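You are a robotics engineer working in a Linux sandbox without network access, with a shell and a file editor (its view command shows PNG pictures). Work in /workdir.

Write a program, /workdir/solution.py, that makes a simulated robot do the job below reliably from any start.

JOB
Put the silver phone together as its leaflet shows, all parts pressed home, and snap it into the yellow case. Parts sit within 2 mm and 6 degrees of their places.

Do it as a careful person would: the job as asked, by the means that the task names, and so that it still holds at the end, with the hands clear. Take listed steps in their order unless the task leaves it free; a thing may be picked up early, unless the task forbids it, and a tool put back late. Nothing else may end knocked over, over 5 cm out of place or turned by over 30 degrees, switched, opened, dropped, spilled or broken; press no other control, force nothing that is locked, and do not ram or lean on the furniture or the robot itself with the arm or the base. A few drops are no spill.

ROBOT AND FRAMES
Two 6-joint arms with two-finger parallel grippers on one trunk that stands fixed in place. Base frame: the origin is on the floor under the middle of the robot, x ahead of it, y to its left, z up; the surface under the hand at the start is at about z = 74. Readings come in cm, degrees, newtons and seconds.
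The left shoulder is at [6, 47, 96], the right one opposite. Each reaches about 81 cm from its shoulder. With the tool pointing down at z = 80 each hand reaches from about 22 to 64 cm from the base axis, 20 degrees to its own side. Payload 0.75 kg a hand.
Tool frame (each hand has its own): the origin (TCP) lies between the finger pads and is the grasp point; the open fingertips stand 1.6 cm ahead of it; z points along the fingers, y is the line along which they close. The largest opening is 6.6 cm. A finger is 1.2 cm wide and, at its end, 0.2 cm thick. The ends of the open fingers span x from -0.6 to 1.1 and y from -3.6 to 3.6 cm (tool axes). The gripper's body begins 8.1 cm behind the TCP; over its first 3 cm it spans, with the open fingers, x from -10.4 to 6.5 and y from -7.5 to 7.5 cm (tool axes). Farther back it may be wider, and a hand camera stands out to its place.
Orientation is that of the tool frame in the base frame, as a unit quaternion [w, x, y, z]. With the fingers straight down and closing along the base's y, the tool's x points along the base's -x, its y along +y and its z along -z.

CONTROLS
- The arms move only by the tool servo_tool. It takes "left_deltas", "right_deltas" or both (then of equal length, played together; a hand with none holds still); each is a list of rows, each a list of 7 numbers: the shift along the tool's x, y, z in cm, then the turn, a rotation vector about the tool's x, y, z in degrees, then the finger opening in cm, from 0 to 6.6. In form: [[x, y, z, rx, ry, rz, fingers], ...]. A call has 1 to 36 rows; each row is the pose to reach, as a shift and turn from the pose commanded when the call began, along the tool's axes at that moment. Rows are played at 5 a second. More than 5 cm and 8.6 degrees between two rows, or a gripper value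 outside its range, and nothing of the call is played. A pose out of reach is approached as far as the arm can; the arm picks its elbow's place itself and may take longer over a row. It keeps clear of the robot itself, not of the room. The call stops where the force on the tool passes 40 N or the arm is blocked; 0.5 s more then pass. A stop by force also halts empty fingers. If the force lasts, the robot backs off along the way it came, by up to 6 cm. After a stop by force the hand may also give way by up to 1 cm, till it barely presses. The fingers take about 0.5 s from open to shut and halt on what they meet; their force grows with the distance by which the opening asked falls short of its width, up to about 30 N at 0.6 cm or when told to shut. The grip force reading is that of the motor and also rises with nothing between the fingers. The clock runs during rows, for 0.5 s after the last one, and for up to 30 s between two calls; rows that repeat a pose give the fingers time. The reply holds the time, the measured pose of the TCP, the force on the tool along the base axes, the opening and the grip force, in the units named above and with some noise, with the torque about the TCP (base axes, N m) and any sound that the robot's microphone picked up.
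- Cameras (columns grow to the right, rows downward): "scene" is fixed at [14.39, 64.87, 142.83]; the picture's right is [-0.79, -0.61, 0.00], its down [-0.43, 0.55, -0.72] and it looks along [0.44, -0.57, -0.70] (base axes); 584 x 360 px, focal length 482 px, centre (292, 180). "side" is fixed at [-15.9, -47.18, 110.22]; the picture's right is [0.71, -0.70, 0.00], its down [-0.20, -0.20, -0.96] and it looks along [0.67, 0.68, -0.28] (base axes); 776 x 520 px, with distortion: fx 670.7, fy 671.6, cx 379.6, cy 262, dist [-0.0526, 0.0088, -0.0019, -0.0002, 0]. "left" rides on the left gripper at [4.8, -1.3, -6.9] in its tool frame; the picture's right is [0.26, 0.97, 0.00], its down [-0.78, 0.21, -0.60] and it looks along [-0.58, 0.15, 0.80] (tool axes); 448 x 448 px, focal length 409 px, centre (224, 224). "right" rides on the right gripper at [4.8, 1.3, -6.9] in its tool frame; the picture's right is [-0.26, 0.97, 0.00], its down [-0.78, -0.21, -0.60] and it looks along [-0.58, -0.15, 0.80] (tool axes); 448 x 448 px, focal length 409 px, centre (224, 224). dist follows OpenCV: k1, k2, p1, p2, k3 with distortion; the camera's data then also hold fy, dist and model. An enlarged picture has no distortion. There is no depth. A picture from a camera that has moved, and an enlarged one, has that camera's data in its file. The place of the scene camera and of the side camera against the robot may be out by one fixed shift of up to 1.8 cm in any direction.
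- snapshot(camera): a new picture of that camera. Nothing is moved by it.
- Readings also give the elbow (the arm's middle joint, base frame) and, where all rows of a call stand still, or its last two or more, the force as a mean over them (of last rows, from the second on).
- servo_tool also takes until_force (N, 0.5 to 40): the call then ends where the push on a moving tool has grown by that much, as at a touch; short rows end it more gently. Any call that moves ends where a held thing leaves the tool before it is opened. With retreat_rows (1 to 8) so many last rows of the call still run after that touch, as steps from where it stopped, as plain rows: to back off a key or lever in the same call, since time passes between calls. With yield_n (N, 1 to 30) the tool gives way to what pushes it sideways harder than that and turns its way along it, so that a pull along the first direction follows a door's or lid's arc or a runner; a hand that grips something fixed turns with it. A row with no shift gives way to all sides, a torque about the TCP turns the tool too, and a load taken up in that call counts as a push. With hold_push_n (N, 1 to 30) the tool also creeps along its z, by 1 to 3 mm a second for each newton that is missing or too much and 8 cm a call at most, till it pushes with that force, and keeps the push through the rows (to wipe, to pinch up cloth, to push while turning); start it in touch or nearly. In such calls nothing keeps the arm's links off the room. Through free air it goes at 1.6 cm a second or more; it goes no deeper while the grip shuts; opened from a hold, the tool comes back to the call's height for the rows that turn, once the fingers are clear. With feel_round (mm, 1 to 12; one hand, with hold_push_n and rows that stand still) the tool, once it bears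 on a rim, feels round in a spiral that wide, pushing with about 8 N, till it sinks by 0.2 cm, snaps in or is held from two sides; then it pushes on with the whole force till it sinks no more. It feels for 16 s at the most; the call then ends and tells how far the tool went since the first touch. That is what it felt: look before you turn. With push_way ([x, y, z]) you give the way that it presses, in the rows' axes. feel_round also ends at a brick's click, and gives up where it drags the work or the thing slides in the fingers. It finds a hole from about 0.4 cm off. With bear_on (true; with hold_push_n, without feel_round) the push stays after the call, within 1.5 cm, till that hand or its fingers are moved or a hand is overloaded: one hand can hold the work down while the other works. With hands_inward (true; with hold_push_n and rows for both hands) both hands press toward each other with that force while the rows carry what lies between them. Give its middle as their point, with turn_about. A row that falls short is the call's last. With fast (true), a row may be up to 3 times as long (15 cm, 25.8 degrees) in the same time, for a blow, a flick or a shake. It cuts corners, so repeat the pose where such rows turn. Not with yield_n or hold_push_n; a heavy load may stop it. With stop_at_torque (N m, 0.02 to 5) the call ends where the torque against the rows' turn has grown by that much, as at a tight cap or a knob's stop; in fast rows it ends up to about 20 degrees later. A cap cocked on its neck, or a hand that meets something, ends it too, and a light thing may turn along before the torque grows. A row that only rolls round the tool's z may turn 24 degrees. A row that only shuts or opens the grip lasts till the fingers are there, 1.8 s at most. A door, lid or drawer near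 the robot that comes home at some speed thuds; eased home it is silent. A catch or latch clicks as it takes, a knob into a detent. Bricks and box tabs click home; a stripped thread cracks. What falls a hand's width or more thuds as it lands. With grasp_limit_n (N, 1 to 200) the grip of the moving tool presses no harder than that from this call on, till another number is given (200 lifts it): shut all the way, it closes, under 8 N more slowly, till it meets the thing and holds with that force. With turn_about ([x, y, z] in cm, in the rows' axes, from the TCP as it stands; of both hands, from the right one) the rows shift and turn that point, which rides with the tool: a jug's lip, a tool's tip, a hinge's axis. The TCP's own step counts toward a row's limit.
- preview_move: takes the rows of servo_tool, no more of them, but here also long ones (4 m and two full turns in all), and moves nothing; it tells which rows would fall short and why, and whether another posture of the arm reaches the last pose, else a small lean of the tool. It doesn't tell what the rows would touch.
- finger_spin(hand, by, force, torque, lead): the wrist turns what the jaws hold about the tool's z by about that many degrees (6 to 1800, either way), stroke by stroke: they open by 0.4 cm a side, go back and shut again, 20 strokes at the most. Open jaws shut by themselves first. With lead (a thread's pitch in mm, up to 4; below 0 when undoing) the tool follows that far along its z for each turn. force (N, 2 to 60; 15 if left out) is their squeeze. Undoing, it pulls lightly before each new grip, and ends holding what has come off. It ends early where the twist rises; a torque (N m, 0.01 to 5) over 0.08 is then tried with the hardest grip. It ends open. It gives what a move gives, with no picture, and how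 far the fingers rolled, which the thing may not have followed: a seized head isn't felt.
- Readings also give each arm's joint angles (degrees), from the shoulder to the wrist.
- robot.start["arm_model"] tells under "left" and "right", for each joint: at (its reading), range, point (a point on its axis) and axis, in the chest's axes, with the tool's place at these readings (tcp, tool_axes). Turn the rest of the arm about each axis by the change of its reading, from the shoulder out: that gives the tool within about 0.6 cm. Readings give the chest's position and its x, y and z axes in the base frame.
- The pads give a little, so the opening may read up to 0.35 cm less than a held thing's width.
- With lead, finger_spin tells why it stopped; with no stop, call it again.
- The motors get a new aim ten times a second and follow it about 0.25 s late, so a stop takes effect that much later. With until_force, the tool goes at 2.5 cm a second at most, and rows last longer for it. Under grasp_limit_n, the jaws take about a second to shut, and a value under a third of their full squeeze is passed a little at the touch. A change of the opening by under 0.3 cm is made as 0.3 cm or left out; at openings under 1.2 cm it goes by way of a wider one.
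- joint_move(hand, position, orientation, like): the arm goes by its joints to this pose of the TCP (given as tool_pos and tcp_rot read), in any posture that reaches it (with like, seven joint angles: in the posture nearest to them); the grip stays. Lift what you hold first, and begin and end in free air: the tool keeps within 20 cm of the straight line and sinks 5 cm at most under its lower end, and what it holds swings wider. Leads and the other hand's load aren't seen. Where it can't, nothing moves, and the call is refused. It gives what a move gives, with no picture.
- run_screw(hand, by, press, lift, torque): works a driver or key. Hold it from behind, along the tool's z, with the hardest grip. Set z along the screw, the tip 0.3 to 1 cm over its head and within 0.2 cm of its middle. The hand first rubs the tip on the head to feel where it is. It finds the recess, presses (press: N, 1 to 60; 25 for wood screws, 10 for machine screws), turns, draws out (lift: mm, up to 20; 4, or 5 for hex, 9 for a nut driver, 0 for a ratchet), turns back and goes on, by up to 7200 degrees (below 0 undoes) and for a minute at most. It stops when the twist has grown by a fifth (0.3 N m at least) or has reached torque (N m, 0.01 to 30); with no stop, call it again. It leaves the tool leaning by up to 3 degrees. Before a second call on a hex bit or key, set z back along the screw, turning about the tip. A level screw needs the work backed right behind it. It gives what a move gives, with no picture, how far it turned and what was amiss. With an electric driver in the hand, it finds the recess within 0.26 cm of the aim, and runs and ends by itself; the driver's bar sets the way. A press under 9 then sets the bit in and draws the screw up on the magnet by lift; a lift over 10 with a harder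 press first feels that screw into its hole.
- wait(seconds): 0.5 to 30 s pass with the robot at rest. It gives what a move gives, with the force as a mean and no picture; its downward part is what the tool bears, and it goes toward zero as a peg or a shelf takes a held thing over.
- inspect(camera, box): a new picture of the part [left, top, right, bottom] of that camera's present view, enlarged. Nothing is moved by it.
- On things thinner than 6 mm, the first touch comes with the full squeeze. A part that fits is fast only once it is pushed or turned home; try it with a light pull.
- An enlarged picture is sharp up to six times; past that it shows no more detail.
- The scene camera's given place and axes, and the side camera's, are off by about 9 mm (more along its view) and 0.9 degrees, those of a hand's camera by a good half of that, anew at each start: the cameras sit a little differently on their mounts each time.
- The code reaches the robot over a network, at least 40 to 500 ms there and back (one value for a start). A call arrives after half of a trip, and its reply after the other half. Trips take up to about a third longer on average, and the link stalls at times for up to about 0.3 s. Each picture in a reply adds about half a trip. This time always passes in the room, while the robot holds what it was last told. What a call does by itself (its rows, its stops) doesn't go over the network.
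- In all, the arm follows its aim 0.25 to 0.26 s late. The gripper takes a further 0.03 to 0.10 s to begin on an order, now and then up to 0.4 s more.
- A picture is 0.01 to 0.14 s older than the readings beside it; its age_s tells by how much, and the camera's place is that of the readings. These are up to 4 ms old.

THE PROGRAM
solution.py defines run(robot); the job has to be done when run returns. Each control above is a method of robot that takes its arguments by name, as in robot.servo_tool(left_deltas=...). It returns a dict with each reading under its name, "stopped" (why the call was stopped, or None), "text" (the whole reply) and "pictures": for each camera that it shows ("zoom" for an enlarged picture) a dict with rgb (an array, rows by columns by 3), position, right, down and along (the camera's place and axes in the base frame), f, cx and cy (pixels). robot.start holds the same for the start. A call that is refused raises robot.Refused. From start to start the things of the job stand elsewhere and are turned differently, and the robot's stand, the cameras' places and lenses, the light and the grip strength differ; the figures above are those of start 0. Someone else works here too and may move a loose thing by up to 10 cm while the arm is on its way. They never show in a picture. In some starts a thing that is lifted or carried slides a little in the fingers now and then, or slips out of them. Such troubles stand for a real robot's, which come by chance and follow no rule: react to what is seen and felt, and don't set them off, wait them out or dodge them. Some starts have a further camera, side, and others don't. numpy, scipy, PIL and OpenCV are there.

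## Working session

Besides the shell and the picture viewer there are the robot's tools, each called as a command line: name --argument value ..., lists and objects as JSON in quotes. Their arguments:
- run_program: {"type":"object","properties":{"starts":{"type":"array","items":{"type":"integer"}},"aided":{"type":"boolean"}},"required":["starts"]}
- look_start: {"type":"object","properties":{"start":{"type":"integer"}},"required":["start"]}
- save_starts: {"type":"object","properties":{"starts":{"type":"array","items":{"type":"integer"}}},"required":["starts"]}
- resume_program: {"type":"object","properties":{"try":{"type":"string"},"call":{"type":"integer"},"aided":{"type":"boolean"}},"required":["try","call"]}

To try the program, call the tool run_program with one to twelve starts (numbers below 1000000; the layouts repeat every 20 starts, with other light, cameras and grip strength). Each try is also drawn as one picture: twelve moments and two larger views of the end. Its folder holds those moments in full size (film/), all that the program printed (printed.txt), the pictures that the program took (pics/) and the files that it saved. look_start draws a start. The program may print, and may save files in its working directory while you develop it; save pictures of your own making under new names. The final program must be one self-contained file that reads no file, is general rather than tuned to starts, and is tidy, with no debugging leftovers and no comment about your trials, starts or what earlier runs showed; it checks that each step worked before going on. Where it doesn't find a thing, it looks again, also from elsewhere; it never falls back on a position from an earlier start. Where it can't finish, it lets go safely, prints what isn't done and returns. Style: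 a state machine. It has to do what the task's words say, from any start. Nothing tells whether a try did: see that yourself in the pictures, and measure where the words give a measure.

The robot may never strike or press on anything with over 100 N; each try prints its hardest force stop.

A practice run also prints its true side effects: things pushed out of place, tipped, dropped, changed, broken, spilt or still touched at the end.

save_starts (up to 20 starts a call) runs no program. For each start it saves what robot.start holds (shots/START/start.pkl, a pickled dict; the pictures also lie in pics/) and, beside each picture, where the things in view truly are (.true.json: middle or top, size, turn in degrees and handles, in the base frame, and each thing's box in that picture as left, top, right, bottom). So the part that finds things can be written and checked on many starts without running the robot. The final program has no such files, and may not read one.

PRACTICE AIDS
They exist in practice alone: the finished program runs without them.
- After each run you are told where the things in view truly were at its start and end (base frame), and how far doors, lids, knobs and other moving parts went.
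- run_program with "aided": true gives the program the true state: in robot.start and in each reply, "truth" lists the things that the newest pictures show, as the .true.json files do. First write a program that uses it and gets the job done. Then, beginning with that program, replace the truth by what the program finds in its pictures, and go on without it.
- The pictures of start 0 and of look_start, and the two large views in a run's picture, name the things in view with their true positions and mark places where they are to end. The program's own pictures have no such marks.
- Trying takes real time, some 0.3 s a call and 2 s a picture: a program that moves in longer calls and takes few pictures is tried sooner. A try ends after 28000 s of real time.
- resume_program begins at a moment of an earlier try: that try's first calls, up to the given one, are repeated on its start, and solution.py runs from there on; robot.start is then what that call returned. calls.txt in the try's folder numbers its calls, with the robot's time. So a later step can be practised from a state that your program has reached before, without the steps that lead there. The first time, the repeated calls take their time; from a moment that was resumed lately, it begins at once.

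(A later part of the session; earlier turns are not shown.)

```bash
cd /workdir && cat tr.py rs.sh ls.py vs.py; ls runs | tail -20
```

```text
from dev import *
import dev,os,traceback
CFG=json.load(open('/workdir/cfg.json')) if os.path.exists('/workdir/cfg.json') else {}
LOG=[]; IMS=[]; LAB=[]
def log(*a):
    s=' '.join(str(x) for x in a); open('log.txt','a').write(s+'\n')
class Counted:
    def __init__(s,robot,n=0):
        s.robot,s.n,s.start,s.Refused=robot,n,robot.start,robot.Refused; s.truth={t['name']:t for t in robot.start.get('truth',[])}; s.clock=robot.start['clock']; s.pics=0; s.when={}
    def __getattr__(s,k):
        f=getattr(s.robot,k)
        def g(**kw):
            s.n+=1
            try: r=f(**kw)
            except s.Refused as e: log('  [%d] refused'%s.n,e); raise
            s.clock=r.get('clock',s.clock); s.pics+=k in('snapshot','inspect'); s.last=r
            for t in r.get('truth',[]): s.truth[t['name']]=t; s.when[t['name']]=s.n
            if r.get('stopped'): log('  [%d] stopped:'%s.n,r['stopped'])
            for l in r.get('text','').split('\n'):
                if l.startswith('heard'): log('  [%d]'%s.n,l)
            return r
        return g
NAMES={'frame':'silver phone frame','case':'yellow phone case','logic':'green logic board','shield':'steel shield lid','earpiece':'earpiece speaker','camera':'camera module','charger':'blue charging board','motor':'vibration motor','speaker':'square loudspeaker','battery':'slim red battery','screen':'black touch screen'}
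J=[None]
def true(thing):
    r=J[0].robot; t=r.truth.get(NAMES.get(thing.key)) or next((v for k,v in r.truth.items() if thing.key in k),None)
    return t
def tstr(thing):
    t=true(thing)
    return '' if not t else f"true {t['centre'][:2]} z{t['foot_top_z']} yaw {t['yaw']} tilt {t.get('tilt')}"
def pstr(T): return f"({T[0,3]:.2f},{T[1,3]:.2f},{T[2,3]:.2f}) yaw {yaw_of(T):.1f} tilt {tilt_of(T):.1f}"
def show(im,label): IMS.append(im); LAB.append(f'{J[0].robot.n} {label}')
_note=Bench.note
def note(self,picture,thing,found,*a,**k):
    old=thing.T; T=_note(self,picture,thing,found,*a,**k)
    log(f'  [{J[0].robot.n}] see {thing.key} s{found.score:.2f} v{found.seen:.2f}',pstr(T),'' if old is None else f'moved {between(old,T)}',tstr(thing))
    if len(found.found)==len(thing.shape.top): show(draw(picture,thing.shape,found.T,found.found,False,400),thing.key)
    else: show(draw(picture,thing.shape,found.T,None,False,400),thing.key)
    return T
Bench.note=note
_hunt=dev.hunt; LAST=[None]
def hunt(picture,thing,*a,**k):
    f=_hunt(picture,thing,*a,**k); LAST[0]=(picture,k.get('shape') or thing.shape,f); return f
dev.hunt=hunt
_measure=Bench.measure
def measure(self,arm,thing,*a,**k):
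    try: return _measure(self,arm,thing,*a,**k)
    except Lost:
        p,sh,f=LAST[0]; log('  measure failed',thing.key,[(round(x.score,2),round(x.seen,2)) for x in f],tstr(thing))
        show(draw(p,sh,f[0].T,f[0].found,False,400) if f else p.rgb.astype(np.uint8),'LOST '+thing.key); raise
Bench.measure=measure
_follow=Bench.follow
def follow(self,arm,thing,T,*a,**k):
    RF.clear(); R=_follow(self,arm,thing,T,*a,**k); p,sh,f=RF[0]; show(draw(p,sh,f.T,f.found,False,400),'follow '+thing.key)
    log(f'  [{arm.robot.n}] follow {thing.key} s{f.score:.2f} v{f.seen:.2f}',between(T,R)); return R
Bench.follow=follow
_refine=dev.refine; RF=[]
def refine(picture,shape,*a,**k):
    f=_refine(picture,shape,*a,**k); RF.append((picture,shape,f)); del RF[:-12]; return f
dev.refine=refine
_lal=Job.look_at_load
def look_at_load(self,*a,**k):
    old=self.arm.held; RF.clear()
    try: return _lal(self,*a,**k)
    finally:
        if RF:
            p,sh,f=max(RF,key=lambda r:r[2].merit); show(draw(p,sh,f.T,f.found,False,400),'held')
            log(f'  [{self.robot.n}] held s{f.score:.2f} v{f.seen:.2f} moved',between(old,self.arm.held),'opening',self.arm.opening,pstr(self.arm.hand@self.arm.held),tstr(self.arm.load))
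Job.look_at_load=look_at_load
_ease=Arm.ease
def ease(self,hand,across,upward,point=(0,0,0),*a,**k):
    n=self.robot.n; m=lambda:np.r_[carry(hand,point)-carry(self.hand,point),between(self.hand,hand)[5]]; m0=m()
    r=_ease(self,hand,across,upward,point,*a,**k); log(f'  [{self.robot.n}] ease {self.robot.n-n} calls',m0,'->',m(),r); return r
Arm.ease=ease
_bear=Arm.bear_down
def bear_down(self,course):
    r=_bear(self,course); hand,force=course[-1]; log(f'  [{self.robot.n}] bear {force}',self.hand[:3,3]-hand[:3,3],'low %.2f'%(r-hand[2,3]),REC[-2]['force']); return r
Arm.bear_down=bear_down
_play=Arm.play; REC=[]
def play(self,aims,grip=None,**o):
    q0,t0,A=self.q,self.clock,self.solve(self.aim,self.q); aims=list(aims); Q=[]
    for T in aims: Q.append(self.solve(T,Q[-1] if Q else A))
    try: return _play(self,aims,grip,**o)
    finally:
        l=self.robot.last
        REC.append(dict(n=self.robot.n,side=self.side,t0=t0,t=self.clock,q0=q0,q=self.q,aim0=A,aims=np.array(Q),raw=np.array(l[self.side+'_joint angles'])[JOINTS],force=self.force,torque=np.array(l[self.side+'_torque']),load=self.load and self.load.key,who=sys._getframe(1).f_code.co_name,J=self.chain(self.q)[1],tool=self.tool))
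Arm.play=play
def attach(job,r):
    job.robot=r
    for a in job.bench.arms: a.robot=r
def flush(name):
    if IMS:
        sheet(IMS,name+'.jpg',min(4,len(IMS)),400,LAB); IMS.clear(); LAB.clear()
class Stop(Exception): pass
def traced(name):
    f=getattr(Job,name)
    def g(self):
        r=self.robot; attach(self,None)
        pickle.dump((self,name,r.truth),open(f'ck_{r.n}.pkl','wb')) if r.n!=getattr(r,'saved',-1) else None
        r.saved=r.n; attach(self,r)
        key=self.steps[0].key if self.steps else '-'
        if CFG.get('until')==f'{name} {key}' or CFG.get('until')==key or r.clock>CFG.get('clock',1e9) or self.setbacks>=CFG.get('setbacks',99): raise Stop
        log(f'[{r.n}] t={r.clock:.0f} {name.upper()} {key}'); t=time.process_time(); n=r.n
        try: return f(self)
        except (Trouble,r.Refused) as e: log('  TROUBLE',e); print(f'[{r.n}] {name} {key}:',end=' '); raise
        finally:
            flush(f's{n:04d}_{name}_{key}')
            if name=='choose' and self.plan:
                p=self.plan; log(f'  plan {p.thing.key} {p.arm.side} turn {yaw_of(p.grasp.hand@DOWN):.0f} at {p.grasp.hand[:3,3]} lean {p.grasp.lean} cost {p.cost:.2f}','seat' if p.site is None else 'site '+pstr(p.site),f'cpu {time.process_time()-t:.1f}')
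    g.__name__=name; g.plain=f; setattr(Job,name,g)
for _n in CFG.get('states','survey choose size_up grasp lower check press next_step back_off give_up finish').split():
    if hasattr(Job,_n): traced(_n)
def go(robot):
    if CFG.get('run'):
        job,name,truth=pickle.load(open(f"/workdir/runs/{CFG['run']}/ck_{CFG['call']}.pkl",'rb')); r=Counted(robot,CFG['call']); r.truth={**truth,**r.truth}; attach(job,r)

        if os.path.exists('/workdir/patch.py'): exec(open('/workdir/patch.py').read(),{**globals(),'job':job})
        state=getattr(job,CFG.get("state") or name)
    else: r=Counted(robot); job=Job(r); state=None
    J[0]=job
    try: job.run(state)
    except Stop: print('stopped by cfg')
    except Exception: traceback.print_exc(); flush('crash')
    pickle.dump(REC,open('rec.pkl','wb'))
    print('calls',r.n,'pics',r.pics,'clock',round(r.clock))
#!/bin/bash
# usage: rs.sh key=value ...   (run=, call=, until=, state=, setbacks=, clock=)
python3 - "$@" <<'P'
import sys,json
d={}
for a in sys.argv[1:]:
    k,v=a.split('=',1); d[k]=int(v) if v.isdigit() else v
json.dump(d,open('/workdir/cfg.json','w')); print(d)
P
cat > /workdir/solution.py <<'P'
import sys; sys.path.insert(0,'/workdir')
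import tr
def run(robot): tr.go(robot)
P
# short summary of run logs: python3 ls.py 040 [starts...]
import sys,glob,re
run=sys.argv[1]
for d in sorted(glob.glob(f'/workdir/runs/{run}_start*'),key=lambda s:int(s.split('start')[1])):
    n=d.split('start')[1]
    if len(sys.argv)>2 and n not in sys.argv[2:]: continue
    try: L=open(d+'/log.txt').read().split('\n')
    except OSError: print(n,'no log'); continue
    out=[]; st=''; t=0
    for l in L:
        m=re.match(r'\[(\d+)\] t=(\d+) (\w+) (\S+)',l)
        if m:
            st=f'{m[1]}:{m[3].lower()} {m[4]}'; t=m[2]
            if m[3]=='NEXT_STEP': out.append('+'+m[4][:4])
            if m[3]=='PRESS': out.append('p')
        elif 'TROUBLE' in l: out.append(f'\n   !{st}:{l.split("TROUBLE")[1][:70]}\n  ')
        elif l.startswith('  plan') and 'site' in l: w=l.split(); out.append(f'mv({w[1]},{w[2][0]})')
        elif 'thud' in l or 'crack' in l: out.append('<'+l.strip()[:50]+'>')
    print(n,f't={t}',' '.join(out))
# stack sheets: python3 vs.py RUN pattern... -> v/a.jpg
import sys,glob,cv2,numpy as np
run=sys.argv[1]; tiles=[]
for p in sys.argv[2:]:
    for f in sorted(glob.glob(f'/workdir/runs/{run}/s*{p}*.jpg')):
        im=cv2.imread(f)
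        for y in range(0,im.shape[0],400):
            for x in range(0,im.shape[1],400):
                t=im[y:y+400,x:x+400]
                if t.mean()>3: tiles.append(np.pad(t,((0,400-t.shape[0]),(0,400-t.shape[1]),(0,0))))
tiles=tiles[-16:]; n=min(4,len(tiles)); tiles+=[tiles[0]*0]*(-len(tiles)%n)
cv2.imwrite('/workdir/v/a.jpg',np.vstack([np.hstack(tiles[i:i+n]) for i in range(0,len(tiles),n)]))
038_start5
039_start5
040_start0
040_start1
040_start11
040_start3
040_start8
040_start9
041_start11
042_start3
043_start3
044_start3
045_start3
046_start8
047_start13
047_start2
047_start4
047_start6
047_start7
047_start9
```

```bash
cd /workdir && python3 ls.py 047; sed -n '/^\[14[0-9]\]/,$p' runs/047_start6/log.txt | cut -c1-230 | head -90
```

```text
2 t=785 mv(frame,r) p +logi p +shie mv(frame,r) p +earp p +came p +char p +moto p 
   !391:press speaker: stopped in row 8 (right hand): the force on the tool passed its limit
   +spea p +batt p +scre p +fram
4 t=1275 mv(frame,r) p +logi p +shie 
   !195:lower earpiece: stopped in row 20 (left hand): the held thing left the tool; the comm
   p +earp p +came p +char p +moto p +spea 
   !410:grasp battery: the fingers can't get beside the battery
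   mv(case,r) 
   !455:grasp battery: the yellow case isn't where it was
   mv(battery,r) p +batt p +scre p p p 
   !679:press frame: stopped in row 8 (right hand): the force on the tool passed its limit
   
   !711:grasp frame: the fingers can't get beside the phone
   p +fram
6 t=322 mv(frame,l) p +logi p +shie 
   !169:lower earpiece: stopped in row 12 (left hand): the held thing left the tool; the comm
   
   !175:grasp earpiece: the fingers missed the earpiece
   
   !215:choose earpiece: there is no way to move the earpiece
  
7 t=798 mv(frame,r) p +logi p +shie p +earp p +came p +char p +moto p +spea p +batt p +scre mv(case,l) mv(case,l) p p p +fram
9 t=778 mv(frame,r) p +logi p +shie p +earp p +came p +char p +moto p +spea p +batt p +scre p +fram
13 t=969 mv(frame,r) 
   !71:grasp logic: stopped in row 1 (right hand): the force on the tool passed its limit
   p +logi p +shie p p +earp p +came mv(battery,l) p +char p +moto p +spea p +batt p +scre p +fram
[148] t=223 CHECK shield
  [150] see frame s0.96 v0.59 (34.31,0.48,73.94) yaw -84.7 tilt 0.1 moved [-0.03 -0.03 -0.02 -0.    0.02  0.19] true [33.5, 0.6] z[74.0, 74.6] yaw -85.0 tilt 0
  [150] see shield s0.83 v1.00 (33.92,3.35,74.49) yaw -84.5 tilt 2.3 moved [ 0.   -0.02  0.    0.1   2.21  0.19] true [33.1, 3.5] z[74.5, 74.7] yaw -85.0 tilt 0
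[150] t=224 PRESS shield
  [153] ease 0 calls [ 0.07 -0.05 -0.18 -0.1 ] -> [ 0.07 -0.05 -0.18 -0.1 ] 0.0
  [154] heard: snap
  [155] bear 14.0 [-0.04  0.04  0.04] low 0.05 [ 0.3  0.3 17.5]
[156] t=235 CHECK shield
  [158] see frame s0.96 v0.63 (34.30,0.49,73.93) yaw -84.7 tilt 0.1 moved [-0.02 -0.02 -0.04 -0.01  0.04  0.03] true [33.5, 0.6] z[74.0, 74.6] yaw -85.0 tilt 0
  [158] see shield s0.75 v1.00 (33.96,3.36,74.36) yaw -83.2 tilt 4.5 moved [0.01 0.03 0.01 3.82 2.2  1.49] true [33.1, 3.5] z[74.4, 74.5] yaw -85.0 tilt 0
[158] t=237 NEXT_STEP shield
[158] t=237 CHOOSE earpiece
  plan earpiece left turn 0 at [0.   0.   0.07] lean 0 cost 0.50 seat cpu 0.0
[158] t=237 GRASP earpiece
  [160] see earpiece s1.00 v1.00 (41.62,30.45,75.37) yaw -17.9 tilt 0.1 moved [ 0.    0.08  0.07  0.11 -0.08  0.16] true [40.7, 30.7] z[75.3, 75.7] yaw -18.0 tilt 0
  [162] see earpiece s1.00 v1.00 (41.64,30.47,75.40) yaw -17.8 tilt 0.2 moved [ 0.01  0.04  0.09  0.13 -0.09  0.1 ] true [40.7, 30.7] z[75.3, 75.7] yaw -18.0 tilt 0
  [162] ease 0 calls [ 0.04 -0.06  0.02  0.01] -> [ 0.04 -0.06  0.02  0.01] 0.021601689275300373
  [163] ease 0 calls [-0.02 -0.   -0.05 -0.02] -> [-0.02 -0.   -0.05 -0.02] 0.0
  [164] follow earpiece s1.00 v1.00 [ 0.01 -0.02 -0.01  0.    0.03 -0.  ]
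  [169] held s1.00 v0.82 moved [-0.03  0.01 -0.01  0.43  0.23  0.24] opening 2.05 (41.67,30.44,77.67) yaw -17.5 tilt 0.3 true [40.7, 30.6] z[77.6, 78.0] yaw -18.0 tilt 0
[169] t=252 LOWER earpiece
  [170] stopped: stopped in row 12 (left hand): the held thing left the tool; the commanded pose is now the measured one
  TROUBLE stopped in row 12 (left hand): the held thing left the tool; the commanded pose is now the measured one
[170] t=256 BACK_OFF earpiece
[172] t=259 CHOOSE earpiece
  [175] see earpiece s0.90 v1.00 (32.37,5.89,74.33) yaw -67.9 tilt 20.2 moved [-0.39 -0.16 -3.43  3.08 19.97 16.77] true [31.6, 6.0] z[74.1, 75.1] yaw -67.0 tilt 20
  plan earpiece left turn 0 at [0.   0.   0.13] lean -12 cost 1.56 seat cpu 0.6
[175] t=261 GRASP earpiece
  [177] see earpiece s0.93 v1.00 (32.47,5.91,74.31) yaw -67.8 tilt 20.4 moved [ 0.03  0.1  -0.03  0.13  0.18  0.1 ] true [31.6, 6.0] z[74.1, 75.1] yaw -67.0 tilt 20
  [179] see earpiece s0.92 v1.00 (32.53,5.91,74.25) yaw -67.3 tilt 20.0 moved [ 0.04  0.05 -0.05  0.78 -0.63  0.68] true [31.6, 6.0] z[74.1, 75.1] yaw -67.0 tilt 20
  [179] ease 0 calls [ 0.04  0.06 -0.23 -0.59] -> [ 0.04  0.06 -0.23 -0.59] 0.0
  [192] ease 12 calls [ 0.04  0.19 -0.37 -0.24] -> [-0.06  0.15 -0.37  0.02] inf
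  [193] see earpiece s0.82 v1.00 (32.61,5.88,74.41) yaw -74.1 tilt 25.1 moved [ 0.    0.08  0.16 -1.73  5.61 -7.45] true [31.7, 5.9] z[74.1, 75.2] yaw -73.0 tilt 25
  [193] follow earpiece s0.62 v1.00 [-0.    0.08  0.16 -1.72  5.62 -7.44]
  [200] ease 7 calls [ 0.03  0.11 -0.21  6.92] -> [-0.01  0.02  0.    0.38] 0.03163777853750105
  [201] follow earpiece s0.80 v1.00 [ 0.03  0.01 -0.1  -2.11  0.43 -0.57]
  [210] ease 9 calls [ 0.01  0.03 -0.1   0.39] -> [ 0.03 -0.1  -0.   -0.04] 0.0
  [211] follow earpiece s0.79 v1.00 [ 0.01  0.   -0.   -0.16 -0.08 -0.21]
  TROUBLE the fingers missed the earpiece
[213] t=319 BACK_OFF earpiece
[215] t=322 CHOOSE earpiece
  [218] see earpiece s0.92 v1.00 (34.58,5.17,74.05) yaw -56.7 tilt 21.5 moved [  1.15   1.7    0.21  -3.12 -46.54  17.71] true [33.7, 5.5] z[74.1, 75.0] yaw -57.0 tilt 17
  TROUBLE there is no way to move the earpiece
```

```bash
cd /workdir && grep -n -A14 "GRASP earpiece" runs/047_start4/log.txt | cut -c1-230 | head -70; python3 vs.py 047_start6 0170 0172 0175 0213 0215; ls runs/047_start6 | head -80 | tr '\n' ' '
```

```text
81:[181] t=275 GRASP earpiece
82-  [183] see earpiece s0.91 v1.00 (39.20,15.00,75.27) yaw 0.2 tilt 0.0 moved [-0.13 -0.03 -0.03  0.    0.01  0.21] true [40.0, 15.0] z[75.3, 75.7] yaw 0.0 tilt 0
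83-  [185] see earpiece s1.00 v1.00 (39.20,14.96,75.30) yaw 0.3 tilt 0.1 moved [-0.03 -0.05  0.01 -0.05 -0.05  0.1 ] true [40.0, 15.0] z[75.3, 75.7] yaw 0.0 tilt 0
84-  [185] ease 0 calls [-0.11  0.02 -0.11  0.1 ] -> [-0.11  0.02 -0.11  0.1 ] 0.0
85-  [189] ease 3 calls [-0.05 -0.   -0.08  0.15] -> [-0.07  0.    0.04  0.15] 0.03518507996780329
86-  [190] follow earpiece s1.00 v1.00 [ 0.    0.04  0.01 -0.01 -0.   -0.02]
87-  [195] held s1.00 v0.82 moved [ 0.02 -0.01 -0.04 -0.39 -0.42  0.41] opening 2.04 (39.12,15.14,77.39) yaw 0.3 tilt 0.1 true [39.8, 15.2] z[77.4, 77.8] yaw 0.0 tilt 1
88-[195] t=297 LOWER earpiece
89-  [197] stopped: stopped in row 20 (left hand): the held thing left the tool; the commanded pose is now the measured one
90-  TROUBLE stopped in row 20 (left hand): the held thing left the tool; the commanded pose is now the measured one
91-[197] t=308 BACK_OFF earpiece
92-[199] t=310 CHOOSE earpiece
93-  [203] see earpiece s0.89 v1.00 (32.96,0.28,74.57) yaw 50.2 tilt 7.5 moved [ -0.56  -0.15  -3.25   5.62  -9.02 147.1 ] true [33.8, 0.2] z[74.4, 75.1] yaw -130.0 tilt 7
94-  plan earpiece left turn 0 at [0.   0.   0.13] lean 12 cost 1.04 seat cpu 0.6
95:[203] t=318 GRASP earpiece
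96-  [206] see earpiece s0.93 v1.00 (33.02,0.19,74.52) yaw 50.1 tilt 8.5 moved [-0.04 -0.1  -0.05 -0.91 -0.56 -0.09] true [33.8, 0.2] z[74.4, 75.1] yaw -130.0 tilt 7
97-  [208] see earpiece s0.91 v1.00 (32.99,0.16,74.60) yaw 49.9 tilt 7.2 moved [-0.03  0.    0.08  0.27  1.69 -0.1 ] true [33.8, 0.2] z[74.4, 75.1] yaw -130.0 tilt 7
98-  [208] ease 0 calls [ 0.02  0.05 -0.07 -0.17] -> [ 0.02  0.05 -0.07 -0.17] 0.0
99-  [212] ease 3 calls [-0.02 -0.03 -0.12 -0.14] -> [-0.    0.02 -0.01 -0.03] 0.0
100-  [213] follow earpiece s0.93 v1.00 [ 0.01 -0.01  0.   -0.22  0.05 -0.05]
101-  [218] held s0.98 v0.82 moved [-0.05  0.01 -0.03  1.74 -0.28  0.13] opening 2.04 (32.63,0.43,77.43) yaw 50.1 tilt 6.4 true [33.5, 0.5] z[77.2, 77.9] yaw -130.0 tilt 7
102-[218] t=342 LOWER earpiece
103-  [221] see frame s0.88 v0.64 (31.21,-2.46,74.10) yaw -83.5 tilt 0.2 moved [-0.05 -0.1   0.06 -0.07 -0.12  0.42] true [32.1, -2.4] z[74.0, 74.6] yaw -83.0 tilt 0
104-  [223] held s0.97 v0.82 moved [-0.    0.    0.    0.83 -0.08  0.2 ] opening 2.04 (29.38,2.58,77.53) yaw -83.2 tilt 0.7 true [30.2, 2.6] z[77.5, 77.9] yaw 96.0 tilt 1
105-  [226] held s0.90 v0.82 moved [-0.   -0.01  0.05 -0.4  -1.23 -0.08] opening 2.04 (29.34,2.59,74.75) yaw -83.7 tilt 1.4 true [30.2, 2.6] z[74.6, 75.1] yaw 96.0 tilt 2
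106-  [226] follow frame s0.82 v0.22 [-0.   -0.02 -0.02 -0.13 -0.05 -0.03]
107-  [229] ease 3 calls [ 0.04 -0.07 -0.24 -0.27] -> [-0.02 -0.02  0.06  0.13] 0.0646729617806443
108-[231] t=362 CHECK earpiece
109-  [234] see frame s0.90 v0.67 (31.21,-2.49,74.08) yaw -83.4 tilt 0.1 moved [ 0.02 -0.03  0.04 -0.03 -0.06  0.11] true [32.1, -2.4] z[74.0, 74.6] yaw -83.0 tilt 0
calls.txt ck_0.pkl ck_109.pkl ck_111.pkl ck_117.pkl ck_119.pkl ck_132.pkl ck_148.pkl ck_150.pkl ck_156.pkl ck_158.pkl ck_169.pkl ck_170.pkl ck_172.pkl ck_175.pkl ck_213.pkl ck_215.pkl ck_218.pkl ck_64.pkl ck_76.pkl ck_85.pkl ck_97.pkl film film.png log.txt pics printed.txt rec.pkl s0000_survey_logic.jpg s0064_grasp_logic.jpg s0076_lower_logic.jpg s0085_grasp_logic.jpg s0097_lower_logic.jpg s0109_check_logic.jpg s0117_check_logic.jpg s0119_grasp_shield.jpg s0132_lower_shield.jpg s0148_check_shield.jpg s0156_check_shield.jpg s0158_grasp_earpiece.jpg s0172_choose_earpiece.jpg s0175_grasp_earpiece.jpg s0215_choose_earpiece.jpg solution.py 
```

View /workdir/v/a.jpg

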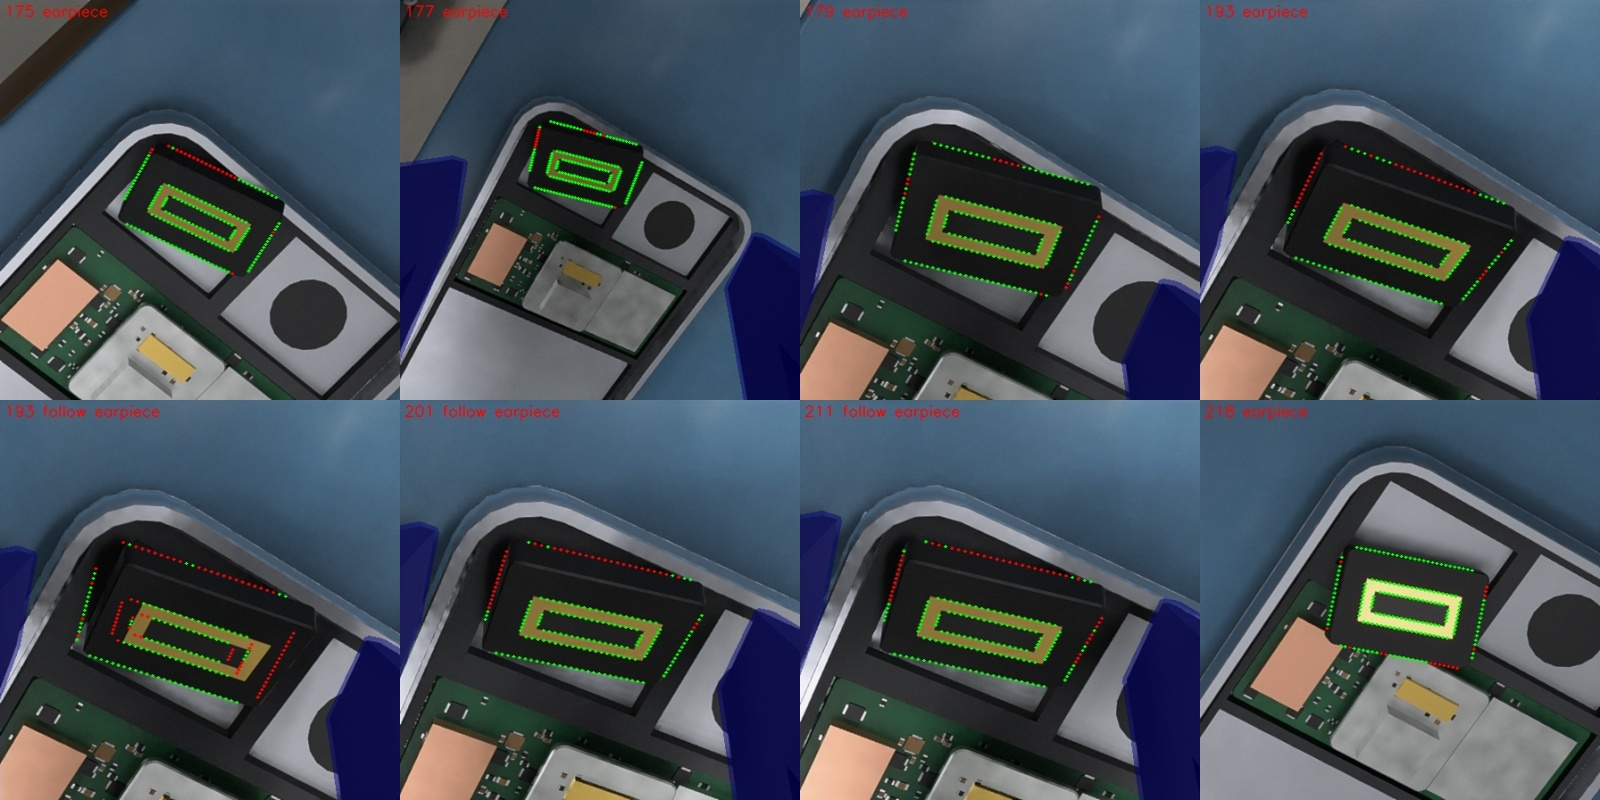

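```bash
cd /workdir && cat runs/047_start6/printed.txt | cut -c1-250 | tail -30; sed -n 165,173p runs/047_start6/calls.txt | cut -c1-250; sed -n 192,199p runs/047_start4/calls.txt | cut -c1-200
```

```text
Pressed home: logic board
Pressed home: shield lid
[170] lower earpiece: Setback: stopped in row 12 (left hand): the held thing left the tool; the commanded pose is now the measured one
[213] grasp earpiece: Setback: the fingers missed the earpiece
[218] choose earpiece: Setback: there is no way to move the earpiece
stopped by cfg
calls 218 pics 78 clock 325
165 247.6 s servo_tool
166 249.1 s servo_tool
167 250.8 s servo_tool
168 252.4 s servo_tool
169 252.7 s inspect
170 256.2 s servo_tool
171 257.6 s servo_tool
172 258.7 s joint_move
173 261.2 s servo_tool
192 293.8 s servo_tool
193 295.4 s servo_tool
194 296.9 s servo_tool
195 297.2 s inspect
196 302.2 s servo_tool
197 307.5 s servo_tool
198 308.9 s servo_tool
199 309.9 s joint_move
```

```bash
cd /workdir && sed -n '/^\[410\]/,/^\[53[0-9]\]/p' runs/047_start4/log.txt | cut -c1-200 | head -70
```

```text
[410] t=640 NEXT_STEP speaker
[410] t=640 CHOOSE battery
  plan battery right turn 180 at [-1.6   0.    0.15] lean 12 cost 7.24 seat cpu 0.1
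[410] t=640 GRASP battery
  [412] see battery s0.70 v0.52 (51.56,-1.60,74.42) yaw 71.8 tilt 8.0 moved [ 0.06  0.01 -0.06 -6.11  0.6  -0.3 ] true [52.5, -1.6] z[74.0, 75.0] yaw 72.0 tilt 6
  [414] see battery s1.00 v0.21 (51.54,-1.58,74.27) yaw 72.1 tilt 7.3 moved [-0.    0.03 -0.14  1.07  0.11  0.27] true [52.5, -1.6] z[74.0, 75.0] yaw 72.0 tilt 6
  [414] ease 0 calls [ 0.05 -0.16 -0.16 -0.24] -> [ 0.05 -0.16 -0.16 -0.24] 0.0
  [427] ease 12 calls [-0.12 -0.54 -1.03 -0.26] -> [-0.22 -0.13 -0.85  0.33] inf
  [428] see battery s1.00 v0.23 (51.80,-1.56,74.47) yaw 75.9 tilt 8.7 moved [ 0.12 -0.25  0.17 -1.38 -0.81  3.81] true [52.7, -1.6] z[73.9, 75.9] yaw 76.0 tilt 12
  [428] follow battery s0.11 v0.23 [ 0.12 -0.25  0.17 -1.38 -0.82  3.81]
  [440] ease 12 calls [ 0.14 -0.14 -0.67 -3.68] -> [-0.08 -0.03 -0.08  0.02] inf
  [441] see battery s0.98 v0.22 (52.14,-1.43,74.22) yaw 76.3 tilt 7.3 moved [ 0.17 -0.27 -0.31  0.33  1.79  0.47] true [53.1, -1.5] z[74.0, 75.0] yaw 76.0 tilt 5
  [441] follow battery s0.01 v0.20 [ 0.17 -0.27 -0.3   0.19  1.79  0.47]
  [453] ease 12 calls [ 0.27  0.09 -0.28 -0.4 ] -> [-0.07 -0.08 -0.35 -0.4 ] inf
  [454] see battery s1.00 v0.26 (52.44,-1.38,74.18) yaw 77.2 tilt 5.0 moved [ 0.13 -0.27 -0.06  5.38 -0.25  0.65] true [53.4, -1.4] z[74.0, 75.0] yaw 77.0 tilt 5
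  [454] follow battery s0.02 v0.25 [ 0.12 -0.27 -0.07  5.94 -0.23  0.65]
  TROUBLE the fingers can't get beside the battery
[454] t=707 BACK_OFF battery
[455] t=710 CHOOSE battery
  plan case right turn 0 at [0.   3.09 0.4 ] lean 0 cost 0.45 site (42.00,-16.00,74.00) yaw 151.1 tilt 0.0 cpu 0.2
[455] t=710 GRASP battery
  measure failed case [(0.1, 0.38), (0.07, 0.34), (0.07, 0.36)] true [47.7, -6.6] z[74.0, 74.9] yaw 101.0 tilt 0
  TROUBLE the yellow case isn't where it was
[458] t=719 BACK_OFF battery
[458] t=719 CHOOSE battery
  plan battery right turn 0 at [-0.8   0.    0.21] lean -24 cost 2.86 site (40.50,-14.50,74.00) yaw 77.2 tilt 0.0 cpu 0.9
[458] t=719 GRASP battery
  [461] see battery s1.00 v0.80 (52.39,-1.44,74.21) yaw 77.1 tilt 4.9 moved [-0.06  0.04  0.03  0.53  0.35 -0.15] true [53.4, -1.4] z[74.0, 75.0] yaw 77.0 tilt 5
  [463] see battery s1.00 v0.97 (52.41,-1.40,74.17) yaw 77.2 tilt 4.9 moved [ 0.03 -0.01 -0.04  0.13  0.06  0.14] true [53.4, -1.4] z[74.0, 75.0] yaw 77.0 tilt 5
  [463] ease 0 calls [ 0.06 -0.02 -0.02  0.07] -> [ 0.06 -0.02 -0.02  0.07] 0.0
  [476] ease 12 calls [-0.33 -0.14 -0.53 -0.13] -> [-0.05 -0.1  -0.36 -0.07] inf
  [477] see battery s1.00 v1.00 (52.73,-1.27,74.13) yaw 78.8 tilt 4.6 moved [ 0.2  -0.28 -0.05  1.59  1.2   1.49] true [53.7, -1.3] z[74.0, 75.0] yaw 79.0 tilt 4
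  [477] follow battery s0.57 v1.00 [ 0.2  -0.28 -0.05  1.59  1.2   1.49]
  [483] ease 6 calls [ 0.3   0.03 -0.39 -0.78] -> [-0.01  0.03 -0.04  0.62] 0.07427144731528301
  [484] follow battery s1.00 v1.00 [-0.01  0.03  0.03 -0.01  0.01 -0.  ]
  [489] held s0.98 v0.90 moved [ 0.02  0.    0.01 -0.01 -0.04 -0.27] opening 4.93 (52.46,-1.40,77.10) yaw 78.8 tilt 5.9 true [53.4, -1.4] z[76.9, 77.9] yaw 79.0 tilt 6
[489] t=767 LOWER battery
  [492] held s0.83 v0.90 moved [-0.01  0.    0.01 -0.05  0.06  0.02] opening 4.93 (40.26,-14.46,77.36) yaw 77.4 tilt 0.4 true [41.1, -14.4] z[77.4, 77.8] yaw 77.0 tilt 0
  [494] ease 0 calls [ 0.13 -0.04  0.04 -0.16] -> [ 0.13 -0.04  0.04 -0.16] 0.041863526259845685
  [499] see battery s1.00 v0.82 (40.36,-14.58,74.01) yaw 77.2 tilt 0.3 moved [-0.11  0.12  0.01  0.27 -0.14  0.02] true [41.2, -14.5] z[74.0, 74.4] yaw 77.0 tilt 0
[499] t=782 CHOOSE battery
  plan battery right turn 90 at [0.   0.   0.09] lean 0 cost 0.00 seat cpu 0.0
[499] t=782 GRASP battery
  [501] see battery s0.99 v0.86 (40.40,-14.50,74.00) yaw 77.1 tilt 0.4 moved [ 0.07 -0.02  0.   -0.25 -0.27 -0.04] true [41.2, -14.5] z[74.0, 74.4] yaw 77.0 tilt 0
  [503] see battery s0.89 v0.92 (40.40,-14.51,73.99) yaw 77.1 tilt 0.3 moved [ 0.01  0.   -0.02 -0.2  -0.2  -0.07] true [41.2, -14.5] z[74.0, 74.4] yaw 77.0 tilt 0
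  [503] ease 0 calls [-0.1  -0.15 -0.09  0.06] -> [-0.1  -0.15 -0.09  0.06] 0.0
  [506] ease 2 calls [ 0.02 -0.04 -0.12 -0.02] -> [ 0.01 -0.08 -0.04 -0.02] 0.0
  [507] follow battery s0.92 v0.95 [ 0.02  0.02 -0.01 -0.38 -0.21 -0.18]
  [512] held s0.97 v0.81 moved [-0.   -0.04 -0.03  0.55  0.56  1.53] opening 5.64 (40.18,-14.40,77.38) yaw 78.4 tilt 0.3 true [41.0, -14.3] z[77.3, 77.8] yaw 78.0 tilt 1
[512] t=802 LOWER battery
  [515] see frame s0.79 v0.29 (31.03,-2.51,74.06) yaw -83.4 tilt 0.1 moved [-0.08 -0.02 -0.   -0.03  0.02 -0.21] true [31.9, -2.5] z[74.0, 74.6] yaw -83.0 tilt 0
  [517] held s0.92 v0.81 moved [ 0.01  0.03 -0.03  0.04  0.02 -0.06] opening 5.64 (31.36,-3.70,77.83) yaw -83.4 tilt 0.3 true [32.2, -3.7] z[77.8, 78.2] yaw -84.0 tilt 0
  [520] held s0.91 v0.81 moved [-0.01 -0.    0.02 -0.46 -0.54 -0.35] opening 5.64 (31.15,-3.65,74.70) yaw -83.6 tilt 0.8 true [32.0, -3.6] z[74.6, 75.1] yaw -83.0 tilt 0
  [520] follow frame s0.69 v0.18 [ 0.04 -0.03 -0.03 -0.05 -0.02 -0.11]
  [525] ease 5 calls [ 0.   -0.18 -0.23 -0.14] -> [ 0.01 -0.04  0.05  0.09] 0.04938351582454459
[527] t=827 CHECK battery
  [529] see frame s0.71 v0.51 (30.97,-2.47,74.05) yaw -84.0 tilt 0.3 moved [-0.07 -0.07 -0.01 -0.26  0.08 -0.69] true [31.9, -2.5] z[74.0, 74.6] yaw -84.0 tilt 0
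  [529] see battery s0.96 v0.87 (31.08,-3.80,74.33) yaw -84.1 tilt 0.4 moved [ 0.04 -0.03  0.03 -0.1  -0.05 -0.04] true [32.0, -3.8] z[74.2, 74.6] yaw -84.0 tilt 0
[529] t=828 PRESS battery
  [532] ease 0 calls [-0.01 -0.04 -0.07  0.05] -> [-0.01 -0.04 -0.07  0.05] 0.0
  [534] heard: snap
  [534] bear 14.0 [0.03 0.03 0.08] low 0.05 [ 0.9  0.4 18.9]
[535] t=839 CHECK battery
```

```bash
cd /workdir && grep -n "see case\|see battery" runs/047_start4/log.txt | head -8 | cut -c1-200;  python3 vs.py 047_start4 0410 0455 0458; cp v/a.jpg v/b.jpg; ls shots/4/pics
```

```text
11:  [64] see battery s0.78 v1.00 (51.64,-1.68,74.67) yaw 72.6 tilt 6.9 moved [ 0.01 -0.08  0.03 -1.35 -1.41  0.83] true [52.5, -1.6] z[74.0, 75.0] yaw 72.0 tilt 6
12:  [67] see case s1.00 v0.99 (50.03,-6.81,74.34) yaw 151.3 tilt 4.8 moved [-0.02 -0.13  0.05 -0.18  0.2   0.1 ] true [50.7, -6.8] z[74.0, 75.4] yaw 151.0 tilt 5
233:  [412] see battery s0.70 v0.52 (51.56,-1.60,74.42) yaw 71.8 tilt 8.0 moved [ 0.06  0.01 -0.06 -6.11  0.6  -0.3 ] true [52.5, -1.6] z[74.0, 75.0] yaw 72.0 tilt 6
234:  [414] see battery s1.00 v0.21 (51.54,-1.58,74.27) yaw 72.1 tilt 7.3 moved [-0.    0.03 -0.14  1.07  0.11  0.27] true [52.5, -1.6] z[74.0, 75.0] yaw 72.0 tilt 6
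237:  [428] see battery s1.00 v0.23 (51.80,-1.56,74.47) yaw 75.9 tilt 8.7 moved [ 0.12 -0.25  0.17 -1.38 -0.81  3.81] true [52.7, -1.6] z[73.9, 75.9] yaw 76.0 tilt 12
240:  [441] see battery s0.98 v0.22 (52.14,-1.43,74.22) yaw 76.3 tilt 7.3 moved [ 0.17 -0.27 -0.31  0.33  1.79  0.47] true [53.1, -1.5] z[74.0, 75.0] yaw 76.0 tilt 5
243:  [454] see battery s1.00 v0.26 (52.44,-1.38,74.18) yaw 77.2 tilt 5.0 moved [ 0.13 -0.27 -0.06  5.38 -0.25  0.65] true [53.4, -1.4] z[74.0, 75.0] yaw 77.0 tilt 5
256:  [461] see battery s1.00 v0.80 (52.39,-1.44,74.21) yaw 77.1 tilt 4.9 moved [-0.06  0.04  0.03  0.53  0.35 -0.15] true [53.4, -1.4] z[74.0, 75.0] yaw 77.0 tilt 5
000_left.json
000_left.png
000_left.true.json
000_right.json
000_right.png
000_right.true.json
000_scene.json
000_scene.png
000_scene.true.json
000_side.json
000_side.png
000_side.true.json
```

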